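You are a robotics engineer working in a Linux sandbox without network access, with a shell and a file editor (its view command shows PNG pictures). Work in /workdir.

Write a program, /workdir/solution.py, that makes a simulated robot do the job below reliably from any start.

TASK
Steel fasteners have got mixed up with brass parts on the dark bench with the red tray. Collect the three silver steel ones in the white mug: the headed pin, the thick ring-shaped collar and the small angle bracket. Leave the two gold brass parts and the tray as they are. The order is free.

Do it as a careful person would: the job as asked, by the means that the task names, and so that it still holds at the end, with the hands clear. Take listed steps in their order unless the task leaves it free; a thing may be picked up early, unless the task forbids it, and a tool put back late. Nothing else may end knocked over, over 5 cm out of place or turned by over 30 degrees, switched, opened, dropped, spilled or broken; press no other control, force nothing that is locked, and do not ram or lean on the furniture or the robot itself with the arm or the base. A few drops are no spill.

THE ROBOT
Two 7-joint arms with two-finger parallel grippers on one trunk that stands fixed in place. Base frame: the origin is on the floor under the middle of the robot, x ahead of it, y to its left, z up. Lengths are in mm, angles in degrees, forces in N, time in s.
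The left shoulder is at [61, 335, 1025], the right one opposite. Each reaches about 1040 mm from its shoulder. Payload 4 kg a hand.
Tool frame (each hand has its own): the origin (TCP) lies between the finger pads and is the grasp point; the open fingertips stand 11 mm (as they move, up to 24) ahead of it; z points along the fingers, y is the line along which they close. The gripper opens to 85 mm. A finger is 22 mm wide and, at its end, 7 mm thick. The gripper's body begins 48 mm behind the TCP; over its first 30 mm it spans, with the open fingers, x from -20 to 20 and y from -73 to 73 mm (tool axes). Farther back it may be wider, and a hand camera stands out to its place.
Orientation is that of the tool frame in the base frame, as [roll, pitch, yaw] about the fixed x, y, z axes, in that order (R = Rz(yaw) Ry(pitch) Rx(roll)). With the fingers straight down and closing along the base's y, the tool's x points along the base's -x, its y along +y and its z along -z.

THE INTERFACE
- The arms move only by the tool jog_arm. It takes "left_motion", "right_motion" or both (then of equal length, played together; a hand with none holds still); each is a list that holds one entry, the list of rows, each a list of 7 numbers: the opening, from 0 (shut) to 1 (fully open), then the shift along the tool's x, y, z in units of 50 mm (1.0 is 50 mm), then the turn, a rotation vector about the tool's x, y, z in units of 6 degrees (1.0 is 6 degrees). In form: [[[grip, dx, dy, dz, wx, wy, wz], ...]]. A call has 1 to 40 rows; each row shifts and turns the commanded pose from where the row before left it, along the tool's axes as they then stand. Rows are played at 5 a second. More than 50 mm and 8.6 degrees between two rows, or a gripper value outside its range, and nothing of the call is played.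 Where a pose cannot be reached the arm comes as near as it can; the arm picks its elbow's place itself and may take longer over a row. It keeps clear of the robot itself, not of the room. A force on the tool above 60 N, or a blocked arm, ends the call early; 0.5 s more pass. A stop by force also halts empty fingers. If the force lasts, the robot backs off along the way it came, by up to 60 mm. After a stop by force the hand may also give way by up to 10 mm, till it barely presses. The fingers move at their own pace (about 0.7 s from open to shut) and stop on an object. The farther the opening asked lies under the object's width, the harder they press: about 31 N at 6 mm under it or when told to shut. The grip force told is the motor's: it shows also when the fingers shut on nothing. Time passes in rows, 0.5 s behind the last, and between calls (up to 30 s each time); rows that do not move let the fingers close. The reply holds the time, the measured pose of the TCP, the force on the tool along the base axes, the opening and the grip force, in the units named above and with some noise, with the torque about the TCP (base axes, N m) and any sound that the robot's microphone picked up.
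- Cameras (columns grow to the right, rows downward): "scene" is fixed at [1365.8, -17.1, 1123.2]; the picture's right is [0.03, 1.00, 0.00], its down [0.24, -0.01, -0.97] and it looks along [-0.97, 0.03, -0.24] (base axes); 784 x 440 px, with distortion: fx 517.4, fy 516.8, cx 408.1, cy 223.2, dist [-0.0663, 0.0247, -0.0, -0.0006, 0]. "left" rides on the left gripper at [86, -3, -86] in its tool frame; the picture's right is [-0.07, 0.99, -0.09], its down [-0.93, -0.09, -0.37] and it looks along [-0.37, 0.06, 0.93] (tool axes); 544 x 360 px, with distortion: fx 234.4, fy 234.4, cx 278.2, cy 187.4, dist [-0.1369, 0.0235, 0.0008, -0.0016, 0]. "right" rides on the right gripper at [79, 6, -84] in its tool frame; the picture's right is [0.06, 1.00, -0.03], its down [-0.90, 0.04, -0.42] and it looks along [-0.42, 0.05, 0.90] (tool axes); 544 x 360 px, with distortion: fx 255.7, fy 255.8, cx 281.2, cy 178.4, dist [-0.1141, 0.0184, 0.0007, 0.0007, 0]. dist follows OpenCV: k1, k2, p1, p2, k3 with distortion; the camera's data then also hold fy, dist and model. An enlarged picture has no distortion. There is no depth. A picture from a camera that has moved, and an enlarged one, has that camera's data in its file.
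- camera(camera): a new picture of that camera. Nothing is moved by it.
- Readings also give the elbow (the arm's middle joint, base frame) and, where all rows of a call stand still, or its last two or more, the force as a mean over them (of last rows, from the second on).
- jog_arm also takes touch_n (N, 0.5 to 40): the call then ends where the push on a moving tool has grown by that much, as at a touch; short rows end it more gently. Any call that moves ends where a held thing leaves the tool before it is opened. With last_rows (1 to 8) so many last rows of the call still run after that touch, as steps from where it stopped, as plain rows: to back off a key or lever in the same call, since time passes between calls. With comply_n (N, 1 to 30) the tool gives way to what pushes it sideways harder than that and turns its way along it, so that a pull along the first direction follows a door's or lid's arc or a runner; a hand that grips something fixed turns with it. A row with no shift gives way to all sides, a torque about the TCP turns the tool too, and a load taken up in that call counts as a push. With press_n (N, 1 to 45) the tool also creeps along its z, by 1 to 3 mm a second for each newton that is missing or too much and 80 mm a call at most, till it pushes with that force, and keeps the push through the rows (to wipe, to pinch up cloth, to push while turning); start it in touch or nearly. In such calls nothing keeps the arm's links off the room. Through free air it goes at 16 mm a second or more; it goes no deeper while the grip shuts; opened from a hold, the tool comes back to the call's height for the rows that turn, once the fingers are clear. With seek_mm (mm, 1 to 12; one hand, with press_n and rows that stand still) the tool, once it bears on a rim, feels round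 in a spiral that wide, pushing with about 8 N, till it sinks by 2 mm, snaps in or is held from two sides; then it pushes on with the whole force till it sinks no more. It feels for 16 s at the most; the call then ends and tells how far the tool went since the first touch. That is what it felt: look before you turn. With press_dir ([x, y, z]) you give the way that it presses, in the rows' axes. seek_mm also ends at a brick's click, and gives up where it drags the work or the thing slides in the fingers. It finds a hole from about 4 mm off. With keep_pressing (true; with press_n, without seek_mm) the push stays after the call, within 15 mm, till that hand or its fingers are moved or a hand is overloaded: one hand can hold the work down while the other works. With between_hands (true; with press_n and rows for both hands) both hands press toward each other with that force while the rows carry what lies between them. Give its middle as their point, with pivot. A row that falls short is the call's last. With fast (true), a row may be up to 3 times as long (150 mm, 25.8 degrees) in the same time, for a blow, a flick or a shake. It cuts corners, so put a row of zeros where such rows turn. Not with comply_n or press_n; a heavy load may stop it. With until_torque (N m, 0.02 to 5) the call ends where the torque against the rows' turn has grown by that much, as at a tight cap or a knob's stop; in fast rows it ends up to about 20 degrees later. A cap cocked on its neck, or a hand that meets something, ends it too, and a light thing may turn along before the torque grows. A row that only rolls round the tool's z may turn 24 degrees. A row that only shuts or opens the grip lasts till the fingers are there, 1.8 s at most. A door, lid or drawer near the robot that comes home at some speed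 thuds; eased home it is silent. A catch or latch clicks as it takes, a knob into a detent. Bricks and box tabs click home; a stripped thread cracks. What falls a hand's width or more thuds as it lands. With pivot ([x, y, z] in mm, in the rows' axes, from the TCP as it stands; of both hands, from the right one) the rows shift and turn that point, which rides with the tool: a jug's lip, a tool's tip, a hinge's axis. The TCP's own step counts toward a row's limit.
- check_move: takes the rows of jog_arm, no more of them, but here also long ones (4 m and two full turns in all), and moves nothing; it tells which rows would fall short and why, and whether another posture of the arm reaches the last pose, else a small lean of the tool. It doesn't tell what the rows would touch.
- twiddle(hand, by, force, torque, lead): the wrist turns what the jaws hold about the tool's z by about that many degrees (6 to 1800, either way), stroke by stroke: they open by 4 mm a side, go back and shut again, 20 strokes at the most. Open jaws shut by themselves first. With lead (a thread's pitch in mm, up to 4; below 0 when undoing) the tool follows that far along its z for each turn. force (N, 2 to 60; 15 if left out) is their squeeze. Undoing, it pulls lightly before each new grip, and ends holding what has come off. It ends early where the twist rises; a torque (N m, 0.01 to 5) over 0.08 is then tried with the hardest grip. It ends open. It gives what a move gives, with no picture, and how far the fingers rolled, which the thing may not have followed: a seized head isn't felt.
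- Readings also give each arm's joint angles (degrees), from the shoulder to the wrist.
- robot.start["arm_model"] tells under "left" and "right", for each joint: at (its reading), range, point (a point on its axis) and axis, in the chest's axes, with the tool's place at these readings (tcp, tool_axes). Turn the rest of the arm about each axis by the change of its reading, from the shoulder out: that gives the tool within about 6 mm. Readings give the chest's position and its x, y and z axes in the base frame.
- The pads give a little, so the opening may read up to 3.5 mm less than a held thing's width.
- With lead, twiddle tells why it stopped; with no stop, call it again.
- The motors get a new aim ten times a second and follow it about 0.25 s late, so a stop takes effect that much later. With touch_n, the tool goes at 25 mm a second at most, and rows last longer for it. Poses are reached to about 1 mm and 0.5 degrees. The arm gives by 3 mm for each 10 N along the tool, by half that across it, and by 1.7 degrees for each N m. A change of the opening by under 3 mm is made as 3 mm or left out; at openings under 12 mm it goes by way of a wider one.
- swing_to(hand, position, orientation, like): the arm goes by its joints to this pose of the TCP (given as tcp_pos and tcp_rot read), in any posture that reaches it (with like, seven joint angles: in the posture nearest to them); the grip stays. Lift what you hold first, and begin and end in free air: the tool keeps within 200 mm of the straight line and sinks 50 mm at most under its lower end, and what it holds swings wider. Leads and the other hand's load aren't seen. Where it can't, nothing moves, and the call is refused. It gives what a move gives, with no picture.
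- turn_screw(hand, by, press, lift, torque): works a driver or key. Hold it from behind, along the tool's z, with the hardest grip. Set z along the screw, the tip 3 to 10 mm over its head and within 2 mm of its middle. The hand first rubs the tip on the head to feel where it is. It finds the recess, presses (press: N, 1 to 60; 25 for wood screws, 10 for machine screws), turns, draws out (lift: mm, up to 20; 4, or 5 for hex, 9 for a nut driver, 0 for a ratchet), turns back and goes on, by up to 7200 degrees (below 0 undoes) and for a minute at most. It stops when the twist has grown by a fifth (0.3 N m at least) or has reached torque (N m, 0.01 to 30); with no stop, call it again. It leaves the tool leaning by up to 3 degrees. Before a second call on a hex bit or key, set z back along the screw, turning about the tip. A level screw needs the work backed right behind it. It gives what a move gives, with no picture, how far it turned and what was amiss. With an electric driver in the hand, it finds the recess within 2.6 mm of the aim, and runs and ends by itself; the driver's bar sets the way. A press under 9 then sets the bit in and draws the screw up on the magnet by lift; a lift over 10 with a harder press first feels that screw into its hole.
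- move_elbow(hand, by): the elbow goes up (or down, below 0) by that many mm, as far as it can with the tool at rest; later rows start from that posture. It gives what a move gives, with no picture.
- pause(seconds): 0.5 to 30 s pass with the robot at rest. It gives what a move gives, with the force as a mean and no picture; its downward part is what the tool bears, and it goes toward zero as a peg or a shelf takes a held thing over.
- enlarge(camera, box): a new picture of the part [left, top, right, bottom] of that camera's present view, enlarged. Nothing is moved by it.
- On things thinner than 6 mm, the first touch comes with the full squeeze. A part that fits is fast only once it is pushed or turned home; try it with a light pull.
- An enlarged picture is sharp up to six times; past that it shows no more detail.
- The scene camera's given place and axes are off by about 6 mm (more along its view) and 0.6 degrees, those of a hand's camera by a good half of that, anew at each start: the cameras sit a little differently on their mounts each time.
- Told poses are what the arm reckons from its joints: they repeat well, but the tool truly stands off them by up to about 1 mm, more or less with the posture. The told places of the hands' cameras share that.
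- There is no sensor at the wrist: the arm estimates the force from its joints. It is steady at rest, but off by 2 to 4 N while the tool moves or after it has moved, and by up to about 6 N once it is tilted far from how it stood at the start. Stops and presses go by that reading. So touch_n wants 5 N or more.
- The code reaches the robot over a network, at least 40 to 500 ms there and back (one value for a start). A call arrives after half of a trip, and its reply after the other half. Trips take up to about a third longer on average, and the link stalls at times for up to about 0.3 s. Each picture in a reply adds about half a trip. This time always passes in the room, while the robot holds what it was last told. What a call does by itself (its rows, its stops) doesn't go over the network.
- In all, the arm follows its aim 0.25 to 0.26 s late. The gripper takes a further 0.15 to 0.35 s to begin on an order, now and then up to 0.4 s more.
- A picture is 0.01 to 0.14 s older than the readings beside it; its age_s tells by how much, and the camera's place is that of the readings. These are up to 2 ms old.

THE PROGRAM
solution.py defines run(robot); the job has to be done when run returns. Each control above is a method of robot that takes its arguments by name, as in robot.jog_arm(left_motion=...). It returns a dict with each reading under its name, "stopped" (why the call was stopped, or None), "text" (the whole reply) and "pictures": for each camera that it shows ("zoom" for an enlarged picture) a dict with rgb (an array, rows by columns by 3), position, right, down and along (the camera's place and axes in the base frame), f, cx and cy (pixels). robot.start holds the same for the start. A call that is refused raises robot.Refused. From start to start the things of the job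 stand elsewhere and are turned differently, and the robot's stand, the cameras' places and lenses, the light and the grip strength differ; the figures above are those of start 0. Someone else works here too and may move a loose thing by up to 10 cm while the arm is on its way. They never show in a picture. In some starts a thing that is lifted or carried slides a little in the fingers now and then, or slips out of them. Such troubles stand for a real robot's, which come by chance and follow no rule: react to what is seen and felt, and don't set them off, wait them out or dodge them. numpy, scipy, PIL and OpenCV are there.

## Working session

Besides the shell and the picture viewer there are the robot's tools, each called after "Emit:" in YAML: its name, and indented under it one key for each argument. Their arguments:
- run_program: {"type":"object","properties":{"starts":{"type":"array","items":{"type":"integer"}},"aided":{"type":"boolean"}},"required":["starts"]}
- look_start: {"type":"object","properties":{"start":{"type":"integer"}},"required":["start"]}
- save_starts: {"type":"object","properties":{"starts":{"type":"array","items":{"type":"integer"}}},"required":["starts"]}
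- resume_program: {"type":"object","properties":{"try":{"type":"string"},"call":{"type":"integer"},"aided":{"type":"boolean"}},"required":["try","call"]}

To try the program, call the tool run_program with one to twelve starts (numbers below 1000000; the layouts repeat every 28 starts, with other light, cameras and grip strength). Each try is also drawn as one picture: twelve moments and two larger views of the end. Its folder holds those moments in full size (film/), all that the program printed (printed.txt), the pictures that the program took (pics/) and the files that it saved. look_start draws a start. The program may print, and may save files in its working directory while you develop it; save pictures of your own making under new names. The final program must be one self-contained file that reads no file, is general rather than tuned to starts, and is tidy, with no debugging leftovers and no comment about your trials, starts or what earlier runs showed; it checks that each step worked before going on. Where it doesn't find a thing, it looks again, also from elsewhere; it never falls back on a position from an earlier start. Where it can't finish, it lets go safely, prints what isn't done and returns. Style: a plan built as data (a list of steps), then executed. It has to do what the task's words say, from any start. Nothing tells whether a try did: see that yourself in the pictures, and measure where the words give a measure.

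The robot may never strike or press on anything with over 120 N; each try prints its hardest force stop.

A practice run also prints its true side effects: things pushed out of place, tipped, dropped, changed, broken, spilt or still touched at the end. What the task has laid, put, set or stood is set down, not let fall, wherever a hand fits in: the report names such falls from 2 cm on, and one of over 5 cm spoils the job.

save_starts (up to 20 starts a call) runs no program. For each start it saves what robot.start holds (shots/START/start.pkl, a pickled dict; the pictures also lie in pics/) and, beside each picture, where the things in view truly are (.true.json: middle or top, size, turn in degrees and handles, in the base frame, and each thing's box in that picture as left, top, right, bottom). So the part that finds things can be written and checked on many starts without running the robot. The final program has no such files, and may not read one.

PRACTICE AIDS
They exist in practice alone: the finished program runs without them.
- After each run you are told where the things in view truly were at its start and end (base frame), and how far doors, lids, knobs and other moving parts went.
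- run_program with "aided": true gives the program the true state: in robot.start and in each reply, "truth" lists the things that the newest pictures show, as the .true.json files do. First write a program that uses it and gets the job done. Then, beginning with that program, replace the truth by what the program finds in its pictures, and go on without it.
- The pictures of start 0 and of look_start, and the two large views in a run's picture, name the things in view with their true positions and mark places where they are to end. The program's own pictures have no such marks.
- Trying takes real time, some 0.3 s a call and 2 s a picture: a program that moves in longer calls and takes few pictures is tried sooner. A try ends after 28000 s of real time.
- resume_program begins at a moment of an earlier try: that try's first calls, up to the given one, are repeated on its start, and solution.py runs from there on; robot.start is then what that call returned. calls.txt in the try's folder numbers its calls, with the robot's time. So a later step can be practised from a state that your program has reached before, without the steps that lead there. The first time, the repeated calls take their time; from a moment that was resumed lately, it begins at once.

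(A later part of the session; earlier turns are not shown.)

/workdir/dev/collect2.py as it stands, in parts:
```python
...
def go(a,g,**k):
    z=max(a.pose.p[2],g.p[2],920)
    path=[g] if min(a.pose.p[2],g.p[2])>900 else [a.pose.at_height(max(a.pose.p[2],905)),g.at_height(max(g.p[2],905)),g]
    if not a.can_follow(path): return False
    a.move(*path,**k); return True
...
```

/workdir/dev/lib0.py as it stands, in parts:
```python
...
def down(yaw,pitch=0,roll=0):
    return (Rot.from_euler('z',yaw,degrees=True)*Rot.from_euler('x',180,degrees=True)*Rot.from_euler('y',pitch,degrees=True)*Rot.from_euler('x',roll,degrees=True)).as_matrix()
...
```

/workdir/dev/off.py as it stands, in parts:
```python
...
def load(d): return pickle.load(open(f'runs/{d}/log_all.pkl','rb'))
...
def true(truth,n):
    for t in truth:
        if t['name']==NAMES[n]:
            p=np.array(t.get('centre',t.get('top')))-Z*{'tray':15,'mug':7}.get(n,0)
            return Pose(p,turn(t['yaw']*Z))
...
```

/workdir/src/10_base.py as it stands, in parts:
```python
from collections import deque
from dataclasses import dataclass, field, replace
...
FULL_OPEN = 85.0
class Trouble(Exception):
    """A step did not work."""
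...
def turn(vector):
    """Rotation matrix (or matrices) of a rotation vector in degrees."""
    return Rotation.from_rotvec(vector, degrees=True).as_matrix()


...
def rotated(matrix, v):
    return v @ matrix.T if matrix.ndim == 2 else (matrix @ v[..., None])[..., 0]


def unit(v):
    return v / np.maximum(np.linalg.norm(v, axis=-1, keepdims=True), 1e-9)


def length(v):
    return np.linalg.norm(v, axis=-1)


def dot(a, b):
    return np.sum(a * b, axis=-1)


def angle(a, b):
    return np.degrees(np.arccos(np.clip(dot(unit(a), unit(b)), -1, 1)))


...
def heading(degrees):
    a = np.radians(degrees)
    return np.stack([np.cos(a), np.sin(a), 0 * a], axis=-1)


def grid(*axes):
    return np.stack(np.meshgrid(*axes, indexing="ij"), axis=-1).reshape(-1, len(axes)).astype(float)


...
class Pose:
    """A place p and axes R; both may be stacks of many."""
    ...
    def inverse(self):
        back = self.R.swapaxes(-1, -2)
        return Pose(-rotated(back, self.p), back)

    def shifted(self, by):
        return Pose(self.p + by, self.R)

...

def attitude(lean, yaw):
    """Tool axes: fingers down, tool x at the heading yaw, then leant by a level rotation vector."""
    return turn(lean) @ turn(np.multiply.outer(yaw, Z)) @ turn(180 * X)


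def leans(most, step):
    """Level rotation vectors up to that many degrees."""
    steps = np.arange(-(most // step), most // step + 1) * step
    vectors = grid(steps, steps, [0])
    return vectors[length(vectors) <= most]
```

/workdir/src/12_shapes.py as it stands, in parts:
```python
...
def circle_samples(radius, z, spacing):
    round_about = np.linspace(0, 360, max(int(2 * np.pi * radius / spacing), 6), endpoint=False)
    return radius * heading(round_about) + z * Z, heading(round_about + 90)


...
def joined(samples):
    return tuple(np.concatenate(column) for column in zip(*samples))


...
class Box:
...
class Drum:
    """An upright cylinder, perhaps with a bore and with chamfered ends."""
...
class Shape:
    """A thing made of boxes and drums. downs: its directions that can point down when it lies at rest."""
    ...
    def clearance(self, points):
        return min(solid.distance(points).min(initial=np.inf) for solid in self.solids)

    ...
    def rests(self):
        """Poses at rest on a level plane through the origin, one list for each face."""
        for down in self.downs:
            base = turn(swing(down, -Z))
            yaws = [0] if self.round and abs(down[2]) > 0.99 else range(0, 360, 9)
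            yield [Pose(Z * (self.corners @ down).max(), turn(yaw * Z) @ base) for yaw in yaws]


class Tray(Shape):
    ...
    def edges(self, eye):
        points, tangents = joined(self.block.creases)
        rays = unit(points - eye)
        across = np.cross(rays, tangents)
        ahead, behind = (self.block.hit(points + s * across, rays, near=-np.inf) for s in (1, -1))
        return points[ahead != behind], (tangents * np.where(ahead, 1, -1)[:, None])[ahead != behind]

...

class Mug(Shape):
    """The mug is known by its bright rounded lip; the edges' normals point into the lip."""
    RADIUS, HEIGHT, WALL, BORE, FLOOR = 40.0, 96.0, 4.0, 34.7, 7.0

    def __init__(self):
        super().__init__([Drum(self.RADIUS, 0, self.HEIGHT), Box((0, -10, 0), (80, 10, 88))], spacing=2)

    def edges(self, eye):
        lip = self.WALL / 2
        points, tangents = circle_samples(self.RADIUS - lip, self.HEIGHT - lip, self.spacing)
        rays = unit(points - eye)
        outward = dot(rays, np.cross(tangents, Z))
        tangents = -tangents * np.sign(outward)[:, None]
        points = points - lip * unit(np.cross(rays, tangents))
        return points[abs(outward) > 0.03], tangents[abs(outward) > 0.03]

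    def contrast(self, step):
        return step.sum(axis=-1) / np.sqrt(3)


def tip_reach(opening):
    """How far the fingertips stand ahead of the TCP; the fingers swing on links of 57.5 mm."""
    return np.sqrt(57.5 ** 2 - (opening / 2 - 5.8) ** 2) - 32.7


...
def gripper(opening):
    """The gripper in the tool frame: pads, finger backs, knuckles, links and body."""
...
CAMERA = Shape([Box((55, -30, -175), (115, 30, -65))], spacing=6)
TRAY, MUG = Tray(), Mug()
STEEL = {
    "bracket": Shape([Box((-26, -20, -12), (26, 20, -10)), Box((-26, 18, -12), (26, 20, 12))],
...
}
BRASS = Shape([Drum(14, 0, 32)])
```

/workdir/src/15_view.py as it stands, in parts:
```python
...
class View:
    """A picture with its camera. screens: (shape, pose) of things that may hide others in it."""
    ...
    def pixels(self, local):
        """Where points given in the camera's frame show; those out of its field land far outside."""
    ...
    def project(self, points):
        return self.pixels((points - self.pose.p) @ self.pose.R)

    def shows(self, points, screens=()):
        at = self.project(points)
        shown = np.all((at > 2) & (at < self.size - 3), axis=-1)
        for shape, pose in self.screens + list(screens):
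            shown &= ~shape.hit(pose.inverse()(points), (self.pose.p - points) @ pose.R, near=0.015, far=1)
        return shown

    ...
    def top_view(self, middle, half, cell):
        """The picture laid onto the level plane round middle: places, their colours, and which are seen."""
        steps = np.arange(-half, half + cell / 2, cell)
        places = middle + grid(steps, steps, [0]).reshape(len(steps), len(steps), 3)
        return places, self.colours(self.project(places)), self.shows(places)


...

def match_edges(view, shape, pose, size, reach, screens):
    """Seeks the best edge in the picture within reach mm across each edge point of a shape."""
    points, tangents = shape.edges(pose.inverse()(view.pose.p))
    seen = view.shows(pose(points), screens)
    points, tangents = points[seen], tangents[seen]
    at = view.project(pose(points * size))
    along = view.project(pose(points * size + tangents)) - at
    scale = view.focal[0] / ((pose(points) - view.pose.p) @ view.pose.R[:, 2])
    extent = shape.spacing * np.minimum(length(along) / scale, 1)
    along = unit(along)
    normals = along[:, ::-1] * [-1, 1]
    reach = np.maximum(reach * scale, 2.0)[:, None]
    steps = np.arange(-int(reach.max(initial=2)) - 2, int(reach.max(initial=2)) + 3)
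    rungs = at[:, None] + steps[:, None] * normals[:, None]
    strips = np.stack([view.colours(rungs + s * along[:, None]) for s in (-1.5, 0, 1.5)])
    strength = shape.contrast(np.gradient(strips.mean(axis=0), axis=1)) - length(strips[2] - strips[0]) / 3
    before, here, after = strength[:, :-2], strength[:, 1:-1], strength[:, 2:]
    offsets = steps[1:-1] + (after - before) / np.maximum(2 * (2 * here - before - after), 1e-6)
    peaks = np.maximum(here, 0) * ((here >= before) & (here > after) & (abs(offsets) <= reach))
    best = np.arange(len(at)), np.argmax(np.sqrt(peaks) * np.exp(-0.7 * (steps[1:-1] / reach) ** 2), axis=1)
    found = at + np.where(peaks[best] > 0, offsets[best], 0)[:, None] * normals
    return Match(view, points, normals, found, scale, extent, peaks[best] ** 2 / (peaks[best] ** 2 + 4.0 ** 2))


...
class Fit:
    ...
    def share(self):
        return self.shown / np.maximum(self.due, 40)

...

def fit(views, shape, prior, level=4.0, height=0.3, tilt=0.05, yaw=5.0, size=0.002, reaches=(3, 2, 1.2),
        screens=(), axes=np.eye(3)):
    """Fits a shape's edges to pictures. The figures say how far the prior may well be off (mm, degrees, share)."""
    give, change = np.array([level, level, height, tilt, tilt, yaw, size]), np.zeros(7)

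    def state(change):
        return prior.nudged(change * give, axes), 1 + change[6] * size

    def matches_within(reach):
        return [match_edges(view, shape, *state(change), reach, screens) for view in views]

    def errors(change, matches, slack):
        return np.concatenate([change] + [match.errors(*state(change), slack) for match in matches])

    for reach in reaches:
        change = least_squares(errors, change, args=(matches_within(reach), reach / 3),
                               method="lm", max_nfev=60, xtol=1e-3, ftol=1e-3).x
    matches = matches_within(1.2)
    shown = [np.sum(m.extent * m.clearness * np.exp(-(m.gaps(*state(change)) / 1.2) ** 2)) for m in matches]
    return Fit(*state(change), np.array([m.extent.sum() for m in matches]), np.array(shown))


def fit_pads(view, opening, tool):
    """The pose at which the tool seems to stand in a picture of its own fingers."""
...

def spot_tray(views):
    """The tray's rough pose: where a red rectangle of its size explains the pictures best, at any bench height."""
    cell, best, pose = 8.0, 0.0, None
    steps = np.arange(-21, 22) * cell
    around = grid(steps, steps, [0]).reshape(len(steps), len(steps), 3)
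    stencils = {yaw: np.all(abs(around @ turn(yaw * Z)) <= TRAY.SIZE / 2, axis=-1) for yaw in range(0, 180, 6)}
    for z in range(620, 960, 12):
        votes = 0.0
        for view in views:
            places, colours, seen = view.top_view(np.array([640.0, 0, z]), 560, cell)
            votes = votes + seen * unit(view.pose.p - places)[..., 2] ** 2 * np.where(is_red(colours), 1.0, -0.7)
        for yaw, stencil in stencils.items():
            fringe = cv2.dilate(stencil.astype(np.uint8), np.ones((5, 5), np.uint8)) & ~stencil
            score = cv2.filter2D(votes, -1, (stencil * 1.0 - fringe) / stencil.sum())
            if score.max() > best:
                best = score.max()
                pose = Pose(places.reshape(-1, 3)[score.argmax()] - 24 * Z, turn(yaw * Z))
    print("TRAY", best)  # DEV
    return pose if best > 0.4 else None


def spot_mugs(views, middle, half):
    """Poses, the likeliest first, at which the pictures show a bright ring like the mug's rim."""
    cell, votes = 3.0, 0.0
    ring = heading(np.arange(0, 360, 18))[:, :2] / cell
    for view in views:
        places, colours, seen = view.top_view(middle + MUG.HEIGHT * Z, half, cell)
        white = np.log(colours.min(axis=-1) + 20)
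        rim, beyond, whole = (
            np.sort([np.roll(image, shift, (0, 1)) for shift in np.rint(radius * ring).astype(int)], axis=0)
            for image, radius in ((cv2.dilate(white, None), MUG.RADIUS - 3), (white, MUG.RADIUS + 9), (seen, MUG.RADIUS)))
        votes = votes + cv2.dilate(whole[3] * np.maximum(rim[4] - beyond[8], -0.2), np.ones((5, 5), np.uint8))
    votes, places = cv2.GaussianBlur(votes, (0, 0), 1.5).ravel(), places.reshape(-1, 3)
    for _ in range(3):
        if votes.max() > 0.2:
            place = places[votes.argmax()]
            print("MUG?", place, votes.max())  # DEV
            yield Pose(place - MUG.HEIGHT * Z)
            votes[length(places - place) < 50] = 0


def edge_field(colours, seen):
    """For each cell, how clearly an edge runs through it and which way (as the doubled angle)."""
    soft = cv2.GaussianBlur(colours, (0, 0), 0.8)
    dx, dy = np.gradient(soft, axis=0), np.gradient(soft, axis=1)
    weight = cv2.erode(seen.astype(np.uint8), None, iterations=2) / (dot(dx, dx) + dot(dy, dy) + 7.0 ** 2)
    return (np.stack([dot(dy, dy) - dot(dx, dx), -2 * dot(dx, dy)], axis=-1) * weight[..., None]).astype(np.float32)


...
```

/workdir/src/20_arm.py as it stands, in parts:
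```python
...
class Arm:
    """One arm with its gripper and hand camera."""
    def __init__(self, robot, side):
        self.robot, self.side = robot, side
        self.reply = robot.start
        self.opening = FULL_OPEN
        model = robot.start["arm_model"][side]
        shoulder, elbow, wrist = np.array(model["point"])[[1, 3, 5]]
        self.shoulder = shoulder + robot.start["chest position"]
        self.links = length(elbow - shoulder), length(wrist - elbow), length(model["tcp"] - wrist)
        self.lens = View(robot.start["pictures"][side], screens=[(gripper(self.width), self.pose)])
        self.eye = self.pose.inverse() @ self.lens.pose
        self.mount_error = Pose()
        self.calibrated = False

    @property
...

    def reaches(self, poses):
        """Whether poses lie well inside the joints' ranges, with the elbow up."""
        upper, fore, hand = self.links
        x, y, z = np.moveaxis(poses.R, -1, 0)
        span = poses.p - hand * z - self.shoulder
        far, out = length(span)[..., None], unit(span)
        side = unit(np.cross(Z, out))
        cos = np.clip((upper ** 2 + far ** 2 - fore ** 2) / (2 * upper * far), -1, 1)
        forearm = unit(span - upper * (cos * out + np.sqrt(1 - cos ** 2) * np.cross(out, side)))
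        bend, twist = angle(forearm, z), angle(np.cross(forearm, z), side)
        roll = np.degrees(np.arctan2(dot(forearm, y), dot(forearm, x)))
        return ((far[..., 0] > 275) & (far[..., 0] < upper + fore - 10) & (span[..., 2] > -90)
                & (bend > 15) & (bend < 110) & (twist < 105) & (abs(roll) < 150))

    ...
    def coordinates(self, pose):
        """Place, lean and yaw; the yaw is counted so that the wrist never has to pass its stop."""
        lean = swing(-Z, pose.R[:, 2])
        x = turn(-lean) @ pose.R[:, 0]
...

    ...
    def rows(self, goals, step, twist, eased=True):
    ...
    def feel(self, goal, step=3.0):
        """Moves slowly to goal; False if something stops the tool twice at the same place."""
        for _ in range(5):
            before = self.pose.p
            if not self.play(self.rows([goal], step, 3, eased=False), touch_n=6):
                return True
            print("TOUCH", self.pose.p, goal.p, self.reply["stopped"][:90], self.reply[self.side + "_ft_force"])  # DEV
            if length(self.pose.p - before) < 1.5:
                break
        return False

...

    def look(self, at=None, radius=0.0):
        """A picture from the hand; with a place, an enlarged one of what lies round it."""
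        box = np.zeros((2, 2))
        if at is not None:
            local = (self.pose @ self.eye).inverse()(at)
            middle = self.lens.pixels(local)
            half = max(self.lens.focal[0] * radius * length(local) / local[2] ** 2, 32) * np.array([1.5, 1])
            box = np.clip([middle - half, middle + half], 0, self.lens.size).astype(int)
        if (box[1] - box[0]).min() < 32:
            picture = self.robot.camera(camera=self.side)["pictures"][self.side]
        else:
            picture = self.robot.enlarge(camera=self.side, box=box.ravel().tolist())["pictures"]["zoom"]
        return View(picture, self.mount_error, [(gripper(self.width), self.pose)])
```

```bash
cd /workdir && python - <<'E'
s=open('src/12_shapes.py').read()
a=s.index('class Mug(Shape):'); b=s.index('        rays = unit(points - eye)\n        outward')
s=s[:a]+'''class Mug(Shape):
    """The mug is known by its bright rounded lip; the edges' normals point into the lip."""

    def __init__(self, size=1.0):
        self.radius, self.height, self.bore, self.depth = size * np.array([40.0, 96.0, 34.7, 89.0])
        super().__init__([Drum(self.radius, 0, self.height), Box((0, -10, 0), (80, 10, 88))], spacing=2)

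    def edges(self, eye):
        lip = 2.0
        points, tangents = circle_samples(self.radius - lip, self.height - lip, self.spacing)
'''+s[b:]
a=s.index('STEEL = {')
s=s[:a]+'''BRASS = Shape([Drum(14, 0, 32)])
STEEL = {
    "bracket": Shape([Box((-26, -20, -12), (26, 20, -10)), Box((-26, 18, -12), (26, 20, 12))],
                     downs=[-Z, Y, X, -X, (0, -22, 38)]),
    "collar": Shape([Drum(18, -9, 9, bore=7.2, chamfer=1)], downs=[-Z, X]),
    "pin": Shape([Drum(13, -20, -12, chamfer=1.5), Drum(7, -13, 20, chamfer=1.5)], downs=[-Z, (32, 0, 6)]),
}
Thing = namedtuple("Thing", "shape pose")


'''
open('src/12_shapes.py','w').write(s)
s=open('src/10_base.py').read()
s=s.replace("import deque","import deque, namedtuple")
s=s.replace('''def attitude(lean''','''def turn_between(a, b):
    """The angle between the axes of two poses."""
    return np.degrees(np.arccos(np.clip((np.sum(a.R * b.R, axis=(-1, -2)) - 1) / 2, -1, 1)))


def attitude(lean''')
open('src/10_base.py','w').write(s)

s=open('src/15_view.py').read()
s=s.replace("MUG.HEIGHT","MUG.height").replace("MUG.RADIUS","MUG.radius")
s=s.replace('''    def shows(self, points, screens=()):''','''    def shows(self, points):''').replace("in self.screens + list(screens):","in self.screens:")
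s=s.replace("def match_edges(view, shape, pose, size, reach, screens):","def match_edges(view, shape, pose, size, reach):").replace("view.shows(pose(points), screens)","view.shows(pose(points))").replace("*state(change), reach, screens)","*state(change), reach)")
s=s.replace("reaches=(3, 2, 1.2),\n        screens=(), axes=np.eye(3)):","reaches=(3, 2, 1.2),\n        axes=np.eye(3)):")
s=s.replace('''def spot_tray(views):''','''def is_gold(rgb):
    red, green, blue = np.moveaxis(rgb, -1, 0)
    return (green > 0.55 * red) & (green > 45) & (blue < 0.62 * green)


def spot_tray(views):''')
a=s.index('def edge_field')
s=s[:a]+'''def spot_handle(view, mug):
    """The mug's pose, turned so that its x points along the handle."""
    headings = np.arange(0, 360, 5)
    spokes = mug.p + 78 * Z + np.arange(48, 68, 3)[:, None, None] * heading(headings)
    white = view.colours(view.project(spokes)).min(axis=-1)
    ridge = (white - np.maximum(np.roll(white, 4, axis=1), np.roll(white, -4, axis=1))).mean(axis=0)
    return Pose(mug.p, turn(headings[ridge.argmax()] * Z))


def spot_brass(view, ground, half):
    """Places of the golden things within half mm of a place on the ground."""
    places, colours, seen = view.top_view(ground + 26 * Z, half, 2.0)
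    count, labels = cv2.connectedComponents((is_gold(colours) & seen).astype(np.uint8))
    blobs = [places[labels == label] for label in range(1, count)]
    return [blob.mean(axis=0) - 26 * Z for blob in blobs if 25 < len(blob) < 300]


def edge_field(colours, seen):
    """For each cell, how clearly an edge runs through it and which way (as the doubled angle)."""
    soft = cv2.GaussianBlur(colours, (0, 0), 0.8)
    dx, dy = np.gradient(soft, axis=0), np.gradient(soft, axis=1)
    weight = cv2.erode(seen.astype(np.uint8), None, iterations=2) / (dot(dx, dx) + dot(dy, dy) + 7.0 ** 2)
    return (np.stack([dot(dy, dy) - dot(dx, dx), -2 * dot(dx, dy)], axis=-1) * weight[..., None]).astype(np.float32)


def edge_stencil(shape, pose, eye, middle, cell, span):
    """The edge field that a shape should make on the level plane round middle."""
    points, tangents = shape.edges(pose.inverse()(eye))
    rays = pose(np.stack([points, points + shape.spacing * tangents])) - eye
    start, end = (eye - middle + rays * (middle[2] - eye[2]) / rays[..., 2:])[..., :2]
    (dx, dy), extent = (end - start).T, length(end - start) + 1e-6
    stencil = np.zeros((2 * span + 1, 2 * span + 1, 2), np.float32)
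    cells = np.clip(np.rint(start / cell).astype(int) + span, 0, 2 * span)
    np.add.at(stencil, tuple(cells.T), np.stack([dx * dx - dy * dy, 2 * dx * dy], axis=-1) / extent[:, None])
    crowding = cv2.GaussianBlur(length(stencil), (0, 0), 1.2) * 3 / cell
    return stencil / np.maximum(crowding, 1)[..., None]


def spot_part(view, shape, ground, half):
    """Ways, the likeliest first, in which a steel part may lie within half mm of a place on the ground."""
    cell, span = 1.25, 36
    middle = ground + 15 * Z
    places, colours, seen = view.top_view(middle, (span + int(half / cell)) * cell, cell)
    brass = cv2.dilate(cv2.erode(is_gold(colours).astype(np.uint8), None), None, iterations=2)
    edges = edge_field(colours, seen & (brass == 0))
    shifts, guesses, given = places[span:-span, span:-span] - middle, [], []
    for rest in shape.rests():
        stencil = edge_stencil(shape, rest.shifted(ground), view.pose.p, middle, cell, span)
        scores = cv2.matchTemplate(edges, stencil, cv2.TM_CCORR) - 0.3 * length(stencil).sum()
        peaks = (scores > 8) & (scores == cv2.dilate(scores, None, iterations=6))
        guesses += [(score, rest.shifted(ground + shift)) for score, shift in zip(scores[peaks], shifts[peaks])]
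    for score, pose in sorted(guesses, key=lambda guess: -guess[0]):
        if all(length(pose.p - other.p) > 8 or turn_between(pose, other) > 25 for other in given):
            given.append(pose)
            yield score, pose


def share_of(test, view, shape, pose):
    """The share of a thing's picture whose colour passes a test."""
    outline = cv2.convexHull(np.rint(view.project(pose(shape.corners))).astype(np.int32))
    inside = cv2.fillConvexPoly(np.zeros(view.rgb.shape[:2], np.uint8), outline, 1) > 0
    return np.count_nonzero(test(view.soft[inside])) / (np.count_nonzero(inside) + 1)


'''
open('src/15_view.py','w').write(s)

s=open('src/12_shapes.py').read()
s=s.replace('''        """Poses at rest on a level plane through the origin, one list for each face."""''','''        """Poses at rest on a level plane through the origin."""''')
s=s.replace('''            yaws = [0] if self.round and abs(down[2]) > 0.99 else range(0, 360, 9)
            yield [Pose(Z * (self.corners @ down).max(), turn(yaw * Z) @ base) for yaw in yaws]''','''            for yaw in [0] if self.round and abs(down[2]) > 0.99 else range(0, 360, 9):
                yield Pose(Z * (self.corners @ down).max(), turn(yaw * Z) @ base)''')
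open('src/12_shapes.py','w').write(s)

s=open('src/20_arm.py').read()
s=s.replace('''    def reaches(self, poses):
        """Whether poses lie well inside the joints' ranges, with the elbow up."""''','''    def strain(self, poses):
        """How awkward poses are with the elbow up; infinite unless they lie well inside the joints' ranges."""''')
s=s.replace('''        return ((far[..., 0] > 275) & (far[..., 0] < upper + fore - 10) & (span[..., 2] > -90)
                & (bend > 15) & (bend < 110) & (twist < 105) & (abs(roll) < 150))''','''        reached = ((far[..., 0] > 275) & (far[..., 0] < upper + fore - 10) & (span[..., 2] > -90)
                   & (bend > 15) & (bend < 110) & (twist < 105) & (abs(roll) < 150))
        cramped = np.maximum(abs(far[..., 0] - 510) - 170, 0)
        return np.where(reached, 0.2 * angle(z, -Z) + 0.04 * abs(roll) + 0.03 * twist + 0.1 * cramped, np.inf)''')
s=s.replace("gripper(self.width)","gripper(round(self.width))")
s=s.replace("        self.calibrated = False\n","        self.load = None\n")
s=s.replace('''            if not self.play(self.rows([goal], step, 3, eased=False), touch_n=6):
                return True
''','''            stopped = self.play(self.rows([goal], step, 3, eased=False), touch_n=6)
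            if not stopped:
                return True
            if "left the tool" in stopped:
                raise Trouble("the part slipped out")
''')
a=s.index('    def look(self')
s=s[:a]+'''    def things(self):
        """The gripper and what it holds, in the tool frame."""
        return [Thing(gripper(round(self.width)), Pose())] + ([self.load] if self.load else [])

    def hang(self, pose):
        """How far the hand and its load reach down from the TCP in a pose."""
        corners = np.concatenate([CAMERA.corners] + [at(shape.corners) for shape, at in self.things()])
        return -(corners @ pose.R[2]).min()

    def picture(self, at=None, radius=0.0):
        """A picture from the hand; with a place, an enlarged one of what lies round it."""
        box = np.zeros((2, 2))
        if at is not None:
            local = (self.pose @ self.eye).inverse()(at)
            middle = self.lens.pixels(local)
            half = max(self.lens.focal[0] * radius * length(local) / local[2] ** 2, 32) * np.array([1.5, 1])
            box = np.clip([middle - half, middle + half], 0, self.lens.size).astype(int)
        if (box[1] - box[0]).min() < 32 or (box[1] - box[0]).min() > 0.8 * self.lens.size.min():
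            return self.robot.camera(camera=self.side)["pictures"][self.side]
        return self.robot.enlarge(camera=self.side, box=box.ravel().tolist())["pictures"]["zoom"]

    def look(self, at=None, radius=0.0, screens=()):
        own = [Thing(shape, self.pose @ pose) for shape, pose in self.things()]
        return View(self.picture(at, radius), self.mount_error, own + list(screens))

    def calibrate(self):
        """Finds from a picture of the fingers how the camera truly sits on the hand."""
        for opening in (70, 40, FULL_OPEN):
            self.grip(opening)
            view = View(self.picture(self.pose(5 * Z), 42))
            pads = fit_pads(view, self.width, self.pose)
            print("PADS", self.side, pads.share, pads.pose.p - self.pose.p)  # DEV
            if pads.share[0] > 0.7:
                self.mount_error = view.pose.inverse() @ self.pose @ pads.pose.inverse() @ view.pose
                break
        self.grip(FULL_OPEN)


'''
open('src/20_arm.py','w').write(s)
E
cat > src/30_planner.py <<'E'
# ---------------------------------------------------------------- ways to take a part and bring it into the mug

# For each part: closing line, width along it, and spots for the pads to cover, all in the part's frame.
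PINCHES = {
    "bracket": [(Y, 2, grid([-16, -6, 6, 16], [19], [6])), (Z, 2, grid([-16, 0, 16], [-12], [-11])),
                (X, 52, [(0, 14, -7), (0, 16, 2)])],
    "collar": [(Y, 36, [(0, 0, 2)]), (Z, 18, [(-10, 0, 0)])],
    "pin": [(Y, 14, [(0, 0, 10), (0, 0, 4)])],
}
# Where such a spot may lie on a pad: off its middle line, and back from its tip.
PAD_SPOTS = [(0, 8), (0, 6), (0, 4), (5, 6), (-5, 6)]
# How much wider than the part the fingers come down, and how far they keep from other things; the roomiest first.
LEEWAYS = [(24, 6.0), (13, 3.0), (7, 1.2)]
MOST_LEAN = 52
LEAST_PLAY = 1.8
TILTS = attitude(leans(40, 8), 0)
OVER_RIM = np.arange(-24.0, 32.0, 2.0)
AROUND = heading(np.arange(0, 360, 10))


@dataclass(frozen=True, eq=False)
class Grip:
    """A part as it sits in the tool frame, the fingers' width on it, and how poor that hold is."""
    load: Thing
    width: float
    cost: float = 0.0


@dataclass
class Transfer:
    """Which arm takes a part how, and the tool's poses for taking it and for letting it go."""
    cost: float
    arm: Arm
    grip: Grip
    opening: float
    pick: Pose
    drop: Pose
    into_mug: bool = True


@lru_cache(maxsize=None)
def grips_of(name):
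    """All grips on a part, with the stack of the tool's poses in the part's frame."""
    shape, grips, tools = STEEL[name], [], []
    for axis, width, spots in PINCHES[name]:
        tip = tip_reach(width)
        for spot, y, about, (aside, back) in product(spots, (axis, -axis), range(0, 360, 10), PAD_SPOTS):
            z = turn(about * axis) @ np.roll(axis, 1)
            x = np.cross(y, z)
            tool = Pose(spot + aside * x + (back - tip) * z, np.column_stack([x, y, z]))
            held = tool.inverse()(shape.skin)
            if not np.any((abs(held[:, 1]) > width / 2 + 0.5) & (abs(held[:, 0]) < 13) & (held[:, 2] < tip + 2)):
                grips.append(Grip(Thing(shape, tool.inverse()), width, (8 - back) ** 2))
                tools.append(tool)
    spins = [Pose(R=turn(spin * Z)) for spin in (range(0, 360, 15) if shape.round else [0])]
    tools = [spin @ tool for spin in spins for tool in tools]
    return grips * len(spins), Pose(np.array([tool.p for tool in tools]), np.array([tool.R for tool in tools]))


@lru_cache(maxsize=None)
def hand_outline(width):
    """For each tilt, height over the rim and level direction: how far the hand stands out below the rim."""
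    hand = gripper(width)
    points = np.concatenate([joined(hand.creases)[0], hand.corners, CAMERA.corners])
    return np.array([[(tilted[tilted[:, 2] + height < 2] @ AROUND.T).max(axis=0, initial=-np.inf)
                      for height in OVER_RIM] for tilted in points @ TILTS.swapaxes(1, 2)])


@lru_cache(maxsize=None)
def passage(grip):
    """For each tilt and height: the middle and radius of the smallest upright tube round the part and the fingers
    below the rim, and how far below the rim the part reaches."""
    part = grip.load.pose(grip.load.shape.corners) @ TILTS.swapaxes(1, 2)
    outline = np.maximum(hand_outline(grip.width), (part @ AROUND.T).max(axis=1)[:, None] + 1.5)
    middle = 2 * outline @ AROUND / len(AROUND)
    for step in 3 * 0.8 ** np.arange(22):
        middle += step * AROUND[(outline - middle @ AROUND.T).argmax(axis=-1)]
    return middle, (outline - middle @ AROUND.T).max(axis=-1), -part[..., 2].min(axis=1)[:, None] - OVER_RIM


def drops(arm, grip, mug, least_play=LEAST_PLAY):
    """Costs and poses for letting a part go in the mug: as deep, as roomy and as easy on the arm as can be."""
    middle, radius, depth = passage(grip)
    play, fall = mug.shape.bore - radius, mug.shape.depth - depth
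    costs = np.where((play >= least_play) & (depth > 5) & (fall > 0), fall + 5 * np.maximum(6 - play, 0), np.inf)
    tilt, yaw = grid(np.flatnonzero(costs.min(axis=1) < np.inf), range(0, 360, 20)).astype(int).T
    height, spins = costs.argmin(axis=1)[tilt], turn(np.outer(yaw, Z))
    places = mug.pose.p + np.outer(mug.shape.height + OVER_RIM[height], Z) - rotated(spins, middle[tilt, height])
    poses = Pose(places, spins @ TILTS[tilt])
    return costs[tilt, height] + np.maximum(arm.strain(poses), arm.strain(poses.shifted(100 * Z))), poses


def stand_off(pick):
    """The pose from which the hand goes straight in along its fingers."""
    return pick.shifted(pick.R[:, 2] * 42 / pick.R[2, 2])


class Planner:
    """Seeks ways to move one part among the other things."""

    def __init__(self, name, arms, mug, obstacles):
        self.shape, self.arms, self.mug, self.obstacles = STEEL[name], arms, mug, obstacles
        self.grips, self.tools = grips_of(name)
        self.best_drop = lru_cache(maxsize=None)(self.best_drop)

    def best_drop(self, arm, grip):
        costs, poses = drops(arm, grip, self.mug)
        return (costs.min(), poses[costs.argmin()]) if len(costs) else (np.inf, None)

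    def picks(self, part):
        """(cost, arm, grip, tool pose) of each grip that an arm reaches; the first arm is preferred."""
        tools = part @ self.tools
        upright = np.flatnonzero((angle(tools.R[..., 2], -Z) < MOST_LEAN) & (abs(tools.R[:, 2, 1]) < 0.4))
        tools = tools[upright]
        askew = 0.5 * length((tools(18 * Z) - part.p)[:, :2]) + 100 * abs(tools.R[:, 2, 1])
        for rank, arm in enumerate(self.arms):
            costs = 12 * rank + askew + np.maximum(arm.strain(tools), arm.strain(tools.shifted(125 * Z)))
            for i in np.flatnonzero(costs < np.inf):
                yield costs[i] + self.grips[upright[i]].cost, arm, self.grips[upright[i]], tools[i]

    def has_room(self, part, tool, width, opening, margin):
        ground = part(self.shape.corners)[:, 2].min()
        for pose, shape in ((tool, gripper(width)), (tool, gripper(opening)), (tool, CAMERA),
                            (stand_off(tool), gripper(opening)), (stand_off(tool), CAMERA)):
            if pose(shape.corners)[:, 2].min() < ground + 2.2:
                return False
            points = pose(shape.skin)
            points = points[points[:, 2] < ground + 110]
            points[:, 2] = np.maximum(points[:, 2], ground + margin + 4)
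            if any(other.clearance(at.inverse()(points)) < margin for other, at in self.obstacles):
                return False
        return True

    def deliveries(self, part, most=np.inf):
        """Transfers into the mug, the best first."""
        options = []
        for cost, arm, grip, tool in self.picks(part):
            drop_cost, drop = self.best_drop(arm, grip)
            options += [(Transfer(cost + drop_cost + 8 * rank, arm, grip, grip.width + gap, tool, drop), margin)
                        for rank, (gap, margin) in enumerate(LEEWAYS)]
        for way, margin in sorted(options, key=lambda option: option[0].cost):
            if way.cost < most and self.has_room(part, way.pick, way.grip.width, way.opening, margin):
                yield way

    def shifts(self, part, spots, most):
        """Transfers that set the part down, turned, at one of the spots from which it goes well into the mug."""
        gap, margin = LEEWAYS[-1]
        picks = sorted(self.picks(part), key=lambda pick: pick[0])
        picks = list(islice((pick for pick in picks
                             if self.has_room(part, pick[3], pick[2].width, pick[2].width + gap, margin)), 60))
        rise = part.p[2] - part(self.shape.corners)[:, 2].min()
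        for yaw, spot in product((0, 30, -30, 60, -60, 90, -90), spots if picks else []):
            goal = Pose(spot + rise * Z, turn(yaw * Z) @ part.R)
            skin = goal(self.shape.skin) + 14 * Z
            if (all(other.clearance(at.inverse()(skin)) > 12 for other, at in self.obstacles)
                    and any(self.deliveries(goal, most))):
                for cost, arm, grip, tool in picks:
                    drop = goal @ grip.load.pose.inverse()
                    if (max(arm.strain(drop), arm.strain(drop.shifted(125 * Z))) < np.inf
                            and self.has_room(goal, drop, grip.width, grip.width + gap, 4.0)):
                        yield Transfer(cost, arm, grip, grip.width + gap, tool, drop, into_mug=False)


E
cat > dev/t12.py <<'E'
from off import *
class R0:
    def __init__(s,st): s.start=st
for s in map(int,sys.argv[1:]):
    tr=sum([json.load(open(f))['things'] for f in glob.glob(f'shots/{s}/pics/*.true.json')],[])
    pin=true(tr,'pin'); mugp=true(tr,'mug')
    if pin is None or mugp is None: print(s,'no truth'); continue
    tray=pin@Pose(np.array([0,30,-24.])); st=pickle.load(open(f'shots/{s}/start.pkl','rb'))
    arms=sorted([Arm(R0(st),x) for x in('left','right')],key=lambda a:length(a.shoulder-mugp.p))
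    th={'tray':Thing(TRAY,tray),'mug':Thing(MUG,mugp),'pin':Thing(STEEL['pin'],pin),'collar':Thing(STEEL['collar'],tray@Pose(np.array([-80,30,13.]))),'bracket':Thing(STEEL['bracket'],tray@Pose(np.array([80,30,16.]))),'b1':Thing(BRASS,tray@Pose(np.array([-80,-45,4.]))),'b2':Thing(BRASS,tray@Pose(np.array([85,-45,4.])))}
    print(s,tray.p,mugp.p)
    for n in STEEL:
        t0=time.time(); part=th.pop(n); P=Planner(n,arms,th['mug'],list(th.values())); w=next(P.deliveries(part.pose),None)
        if w is None or w.cost>100:
            w2=next(P.shifts(part.pose,tray(grid([0,60,-60],[30,-30],[4])),90),None); print('   relay',w2 and (w2.arm.side,w2.arm.coordinates(w2.pick).round(),w2.arm.coordinates(w2.drop).round()))
        if w is None: continue
        q=w.drop@w.grip.load.pose; c=q(STEEL[n].corners); g=w.drop(gripper(w.grip.width).skin); g=g[g[:,2]<mugp.p[2]+96]
        print('   ',n,w.arm.side,'cost %.0f w %d open %d'%(w.cost,w.grip.width,w.opening),'pick',w.arm.coordinates(w.pick)[[3,4,6]].round(),'tip',part.pose.inverse()(w.pick(tip_reach(w.grip.width)*Z)).round(),'drop',w.arm.coordinates(w.drop)[[3,4,6]].round(),'fall %.0f play %.1f %.1f tilt %.0f'%(c[:,2].min()-mugp.p[2]-7,34.7-length((c-mugp.p)[:,:2]).max(),34.7-length((g-mugp.p)[:,:2]).max(initial=0),angle(q.R[:,2],Z)),'%.1fs'%(time.time()-t0))
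E
Q=1 python dev/t12.py 0 1 3 5 8 13 14 15
```

```text
0 [732. -79. 747.] [759. 147. 747.]
    bracket left cost 82 w 2 open 26 pick [-30.   0.  90.] tip [17. 19. -2.] drop [-11. -30. -20.] fall 27 play 3.6 2.9 tilt 62 2.3s
    collar left cost 92 w 36 open 60 pick [-21. -21. -45.] tip [-5. -5. -1.] drop [ 13. -22. -40.] fall 70 play 6.7 5.8 tilt 32 0.9s
    pin left cost 40 w 14 open 38 pick [-15. -26. -30.] tip [-2. -3.  3.] drop [ -3.  -8. -20.] fall 28 play 15.2 6.3 tilt 22 1.4s
1 [441. 165. 742.] [ 497. -113.  742.]
    bracket right cost 86 w 2 open 26 pick [-0. -0. 90.] tip [-6. 19. -2.] drop [-25. -21.  40.] fall 45 play 3.4 8.7 tilt 32 1.0s
    collar right cost 71 w 36 open 60 pick [ 9. -5. 60.] tip [-1.  1. -4.] drop [-0. -0. 20.] fall 46 play 15.1 2.1 tilt 10 0.4s
    pin right cost 31 w 14 open 38 pick [ 0. -0. 60.] tip [0. 0. 2.] drop [-3.  8. 20.] fall 29 play 8.4 6.3 tilt 8 0.9s
3 [ 832.02 -110.05  755.  ] [661. 182. 755.]
    bracket left cost 86 w 2 open 15 pick [-50.  -2. -88.] tip [ 8. 19.  6.] drop [-18.   1.  60.] fall 16 play 3.4 2.2 tilt 66 0.2s
    collar left cost 78 w 36 open 60 pick [-27. -29. -43.] tip [-5. -5.  1.] drop [ -0.   0. -20.] fall 40 play 8.8 2.1 tilt 40 0.2s
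    pin left cost 42 w 14 open 38 pick [-19. -35. -28.] tip [-3. -4.  4.] drop [ -3.  -8. -20.] fall 28 play 14.2 6.3 tilt 32 0.3s
5 [350.96 103.57 741.  ] [ 330. -142.  741.]
    bracket right cost 85 w 2 open 26 pick [-30.  -2.  93.] tip [-17.  19.  -2.] drop [ 21.  25. 140.] fall 27 play 3.6 2.9 tilt 62 0.4s
    collar right cost 70 w 36 open 60 pick [ 0. -0. 63.] tip [ 0.  0. -6.] drop [-0. -0. 40.] fall 51 play 16.7 2.1 tilt 0 0.4s
    pin right cost 31 w 14 open 38 pick [ 0. -0. 63.] tip [0. 0. 2.] drop [-5.  6. 40.] fall 29 play 8.4 6.3 tilt 8 0.7s
8 [302.  64. 746.] [ 318. -206.  746.]
    bracket right cost 87 w 2 open 26 pick [-0. -0. 90.] tip [-6. 19. -2.] drop [-32.  -0.   0.] fall 45 play 3.4 8.7 tilt 32 0.4s
    collar right cost 73 w 36 open 60 pick [ 0. -0. 60.] tip [ 0.  0. -6.] drop [-0. -0. 20.] fall 51 play 16.7 2.1 tilt 0 0.3s
    pin right cost 31 w 14 open 38 pick [ 0. -0. 60.] tip [0. 0. 2.] drop [-3.  8. 20.] fall 29 play 8.4 6.3 tilt 8 0.6s
13 [763.02 -90.95 759.  ] [672. 142. 759.]
    bracket right cost 94 w 2 open 26 pick [50. -2. 88.] tip [-8. 19.  6.] drop [  14.  -11. -100.] fall 16 play 3.4 2.2 tilt 66 0.3s
    collar left cost 75 w 36 open 60 pick [-29. -27. -47.] tip [-5. -5.  1.] drop [ -0.   0. -20.] fall 40 play 8.8 2.1 tilt 40 0.3s
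    pin left cost 39 w 14 open 38 pick [-16. -25. -32.] tip [-2. -3.  3.] drop [ -3.  -8. -20.] fall 28 play 15.2 6.3 tilt 22 0.4s
14 [ 769.02 -119.05  759.  ] [793. 233. 759.]
    bracket left cost 80 w 2 open 26 pick [-40.  -1.  92.] tip [12. 19.  1.] drop [ -3. -33. -20.] fall 25 play 3.8 2.1 tilt 72 0.3s
    collar left cost 93 w 36 open 60 pick [-27. -29. -43.] tip [-5. -5.  1.] drop [-17. -23.  20.] fall 71 play 7.4 6.9 tilt 33 0.3s
    pin left cost 46 w 14 open 38 pick [-19. -35. -28.] tip [-3. -4.  4.] drop [ -0. -16.   0.] fall 30 play 12.4 5.6 tilt 24 0.4s
15 [496.93  88.91 745.  ] [ 453. -170.  745.]
    bracket right cost 83 w 2 open 15 pick [50. -3. 86.] tip [ 8. 19.  6.] drop [-13.  12.  20.] fall 16 play 3.4 2.2 tilt 66 0.5s
    collar right cost 71 w 36 open 60 pick [ 7. -8. 41.] tip [-1.  1. -4.] drop [-0. -0. 20.] fall 46 play 15.1 2.1 tilt 10 0.4s
    pin right cost 31 w 14 open 38 pick [ 0. -0. 41.] tip [0. 0. 2.] drop [-3.  8. 20.] fall 29 play 8.4 6.3 tilt 8 0.8s
```

```bash
cd /workdir && python - <<'E'
s=open('src/30_planner.py').read()
s=s.replace("LEAST_PLAY = 1.8","LEAST_PLAY = 1.4\nHEADROOM = 16.0").replace("leans(40, 8)","leans(40, 7)")
s=s.replace("""    costs = np.where((play >= least_play) & (depth > 5) & (fall > 0), fall + 5 * np.maximum(6 - play, 0), np.inf)
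""","""    costs = 0.6 * fall + 1.5 * np.maximum(fall - 40, 0) + 6 * np.maximum(5 - play, 0)
    costs[(play < least_play) | (depth < 5) | (fall < 0)] = np.inf
""")
s=s.replace("""    return costs[tilt, height] + np.maximum(arm.strain(poses), arm.strain(poses.shifted(100 * Z))), poses""","""    above = poses.shifted(np.outer(depth[tilt, height] + HEADROOM, Z))
    return costs[tilt, height] + np.maximum(arm.strain(poses), arm.strain(above)), poses""")
open('src/30_planner.py','w').write(s)
E
Q=1 python dev/t12.py 0 1 2 3 4 5 6 7 8 9 10 11 12 13 14 15 | grep -v "pin "
```

```text
0 [732. -79. 747.] [759. 147. 747.]
    bracket left cost 68 w 2 open 26 pick [-30.   0.  90.] tip [12. 19. -1.] drop [-10. -26. -20.] fall 29 play 2.9 2.1 tilt 58 2.7s
    collar left cost 70 w 36 open 60 pick [-21. -21. -45.] tip [-5. -5. -1.] drop [ -2.  -7. -20.] fall 44 play 10.5 1.6 tilt 23 1.1s
1 [441. 165. 742.] [ 497. -113.  742.]
    bracket right cost 68 w 2 open 26 pick [-0. -0. 90.] tip [-1. 19.  0.] drop [-14. -24.  60.] fall 40 play 3.0 10.0 tilt 28 1.3s
    collar right cost 58 w 36 open 60 pick [ 17. -10.  60.] tip [-6.  3. -2.] drop [-0. -0. 20.] fall 43 play 9.1 2.1 tilt 20 0.4s
2 [425.89  49.39 754.  ] [ 396. -183.  754.]
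    bracket right cost 69 w 2 open 26 pick [-30.   3.  85.] tip [-12.  19.  -1.] drop [-36.   1. -80.] fall 26 play 3.3 2.4 tilt 65 0.5s
    collar right cost 59 w 36 open 60 pick [ 16. -11.  55.] tip [-6.  3. -2.] drop [-0. -0. 20.] fall 43 play 9.1 2.1 tilt 20 0.5s
3 [ 832.02 -110.05  755.  ] [661. 182. 755.]
    bracket left cost 78 w 2 open 15 pick [-50.  -2. -88.] tip [ 8. 19.  6.] drop [-14.   6.  40.] fall 16 play 3.3 2.2 tilt 64 0.2s
    collar left cost 60 w 36 open 60 pick [-27. -29. -43.] tip [-5. -5.  1.] drop [ -0.   0. -20.] fall 40 play 8.8 2.1 tilt 40 0.3s
4 [410.   149.52 748.  ] [517. -96. 748.]
    bracket right cost 68 w 2 open 26 pick [-0. -0. 91.] tip [-1. 19.  0.] drop [ -5. -28.  80.] fall 40 play 3.0 10.0 tilt 28 0.6s
    collar right cost 58 w 36 open 60 pick [ 17. -10.  61.] tip [-6.  3. -2.] drop [-0. -0. 20.] fall 43 play 9.1 2.1 tilt 20 0.4s
5 [350.96 103.57 741.  ] [ 330. -142.  741.]
    bracket right cost 69 w 2 open 26 pick [-30.  -2.  93.] tip [-12.  19.  -1.] drop [-36.   1. -80.] fall 26 play 3.3 2.4 tilt 65 0.5s
    collar right cost 58 w 36 open 60 pick [18. -9. 63.] tip [-6.  3. -2.] drop [-0. -0. 40.] fall 43 play 9.1 2.1 tilt 20 0.4s
6 [431.98 125.05 743.  ] [ 411. -247.  743.]
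    bracket right cost 68 w 2 open 26 pick [40.  1. 92.] tip [12. 19.  1.] drop [-14.  17.  20.] fall 16 play 2.8 2.6 tilt 61 0.5s
    collar right cost 59 w 36 open 60 pick [ 15. -14.  47.] tip [-5.  5. -2.] drop [-0. -0. 20.] fall 43 play 9.1 2.1 tilt 20 0.5s
7 [454.89  14.39 751.  ] [ 581. -240.  751.]
    bracket right cost 64 w 2 open 26 pick [-40.   3. -95.] tip [-11.  19.  -0.] drop [-1. 22. 20.] fall 18 play 2.8 2.5 tilt 61 0.6s
    collar right cost 59 w 36 open 60 pick [ 13. -15.  40.] tip [-5.  5. -2.] drop [-0. -0. 20.] fall 43 play 9.1 2.1 tilt 20 0.5s
8 [302.  64. 746.] [ 318. -206.  746.]
    bracket right cost 68 w 2 open 26 pick [-30.  -0.  90.] tip [-12.  19.  -1.] drop [-36.   1. -80.] fall 26 play 3.3 2.4 tilt 65 0.5s
    collar right cost 61 w 36 open 60 pick [-26. -15. 120.] tip [ 6.  4. -1.] drop [-0. -0. 20.] fall 41 play 8.6 2.1 tilt 30 0.4s
9 [500.93  32.91 755.  ] [ 584. -174.  755.]
    bracket right cost 68 w 2 open 26 pick [-0.  0. 86.] tip [-1. 19.  0.] drop [-14. -24.  60.] fall 40 play 3.0 10.0 tilt 28 0.5s
    collar right cost 58 w 36 open 60 pick [ 13. -15.  41.] tip [-5.  5. -2.] drop [-0. -0. 20.] fall 43 play 9.1 2.1 tilt 20 0.5s
10 [377.78  87.66 754.  ] [ 541. -219.  754.]
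    bracket right cost 64 w 2 open 26 pick [-40.  -5. -83.] tip [-11.  19.  -0.] drop [-1. 22. 20.] fall 18 play 2.8 2.5 tilt 61 0.5s
    collar right cost 59 w 36 open 60 pick [ 16. -12.  52.] tip [-5.  5. -2.] drop [-0. -0. 20.] fall 43 play 9.1 2.1 tilt 20 0.4s
11 [275.98 133.05 745.  ] [ 260. -142.  745.]
    bracket right cost 68 w 2 open 26 pick [-30.  -1.  92.] tip [-12.  19.  -1.] drop [-34. -11. -60.] fall 26 play 3.3 2.4 tilt 65 0.5s
    collar right cost 63 w 36 open 60 pick [18. -9. 62.] tip [-6.  3. -2.] drop [-0. -0. 40.] fall 43 play 9.1 2.1 tilt 20 0.4s
12 [408.89 156.61 759.  ] [ 477. -171.  759.]
    bracket right cost 68 w 2 open 26 pick [40.  3. 95.] tip [12. 19.  1.] drop [-14.  17.  20.] fall 16 play 2.8 2.6 tilt 61 0.6s
    collar right cost 58 w 36 open 60 pick [ 15. -13.  50.] tip [-5.  5. -2.] drop [-0. -0. 20.] fall 43 play 9.1 2.1 tilt 20 0.4s
13 [763.02 -90.95 759.  ] [672. 142. 759.]
    bracket right cost 79 w 2 open 26 pick [ 30.  -1. -92.] tip [-12.  19.  -1.] drop [ 17. -31.  40.] fall 26 play 3.3 2.4 tilt 65 0.4s
    collar left cost 57 w 36 open 60 pick [-29. -27. -47.] tip [-5. -5.  1.] drop [ -0.   0. -20.] fall 40 play 8.8 2.1 tilt 40 0.4s
14 [ 769.02 -119.05  759.  ] [793. 233. 759.]
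    bracket left cost 65 w 2 open 26 pick [-40.  -1.  92.] tip [12. 19.  1.] drop [ -1. -22. -20.] fall 16 play 2.8 2.6 tilt 61 0.3s
    collar left cost 69 w 36 open 60 pick [-27. -29. -43.] tip [-5. -5.  1.] drop [-0. -7.  0.] fall 42 play 10.3 1.6 tilt 33 0.3s
15 [496.93  88.91 745.  ] [ 453. -170.  745.]
    bracket right cost 68 w 2 open 26 pick [40. -3. 86.] tip [12. 19.  1.] drop [-14.  17.  20.] fall 16 play 2.8 2.6 tilt 61 0.5s
    collar right cost 58 w 36 open 60 pick [ 13. -15.  41.] tip [-5.  5. -2.] drop [-0. -0. 20.] fall 43 play 9.1 2.1 tilt 20 0.5s
```

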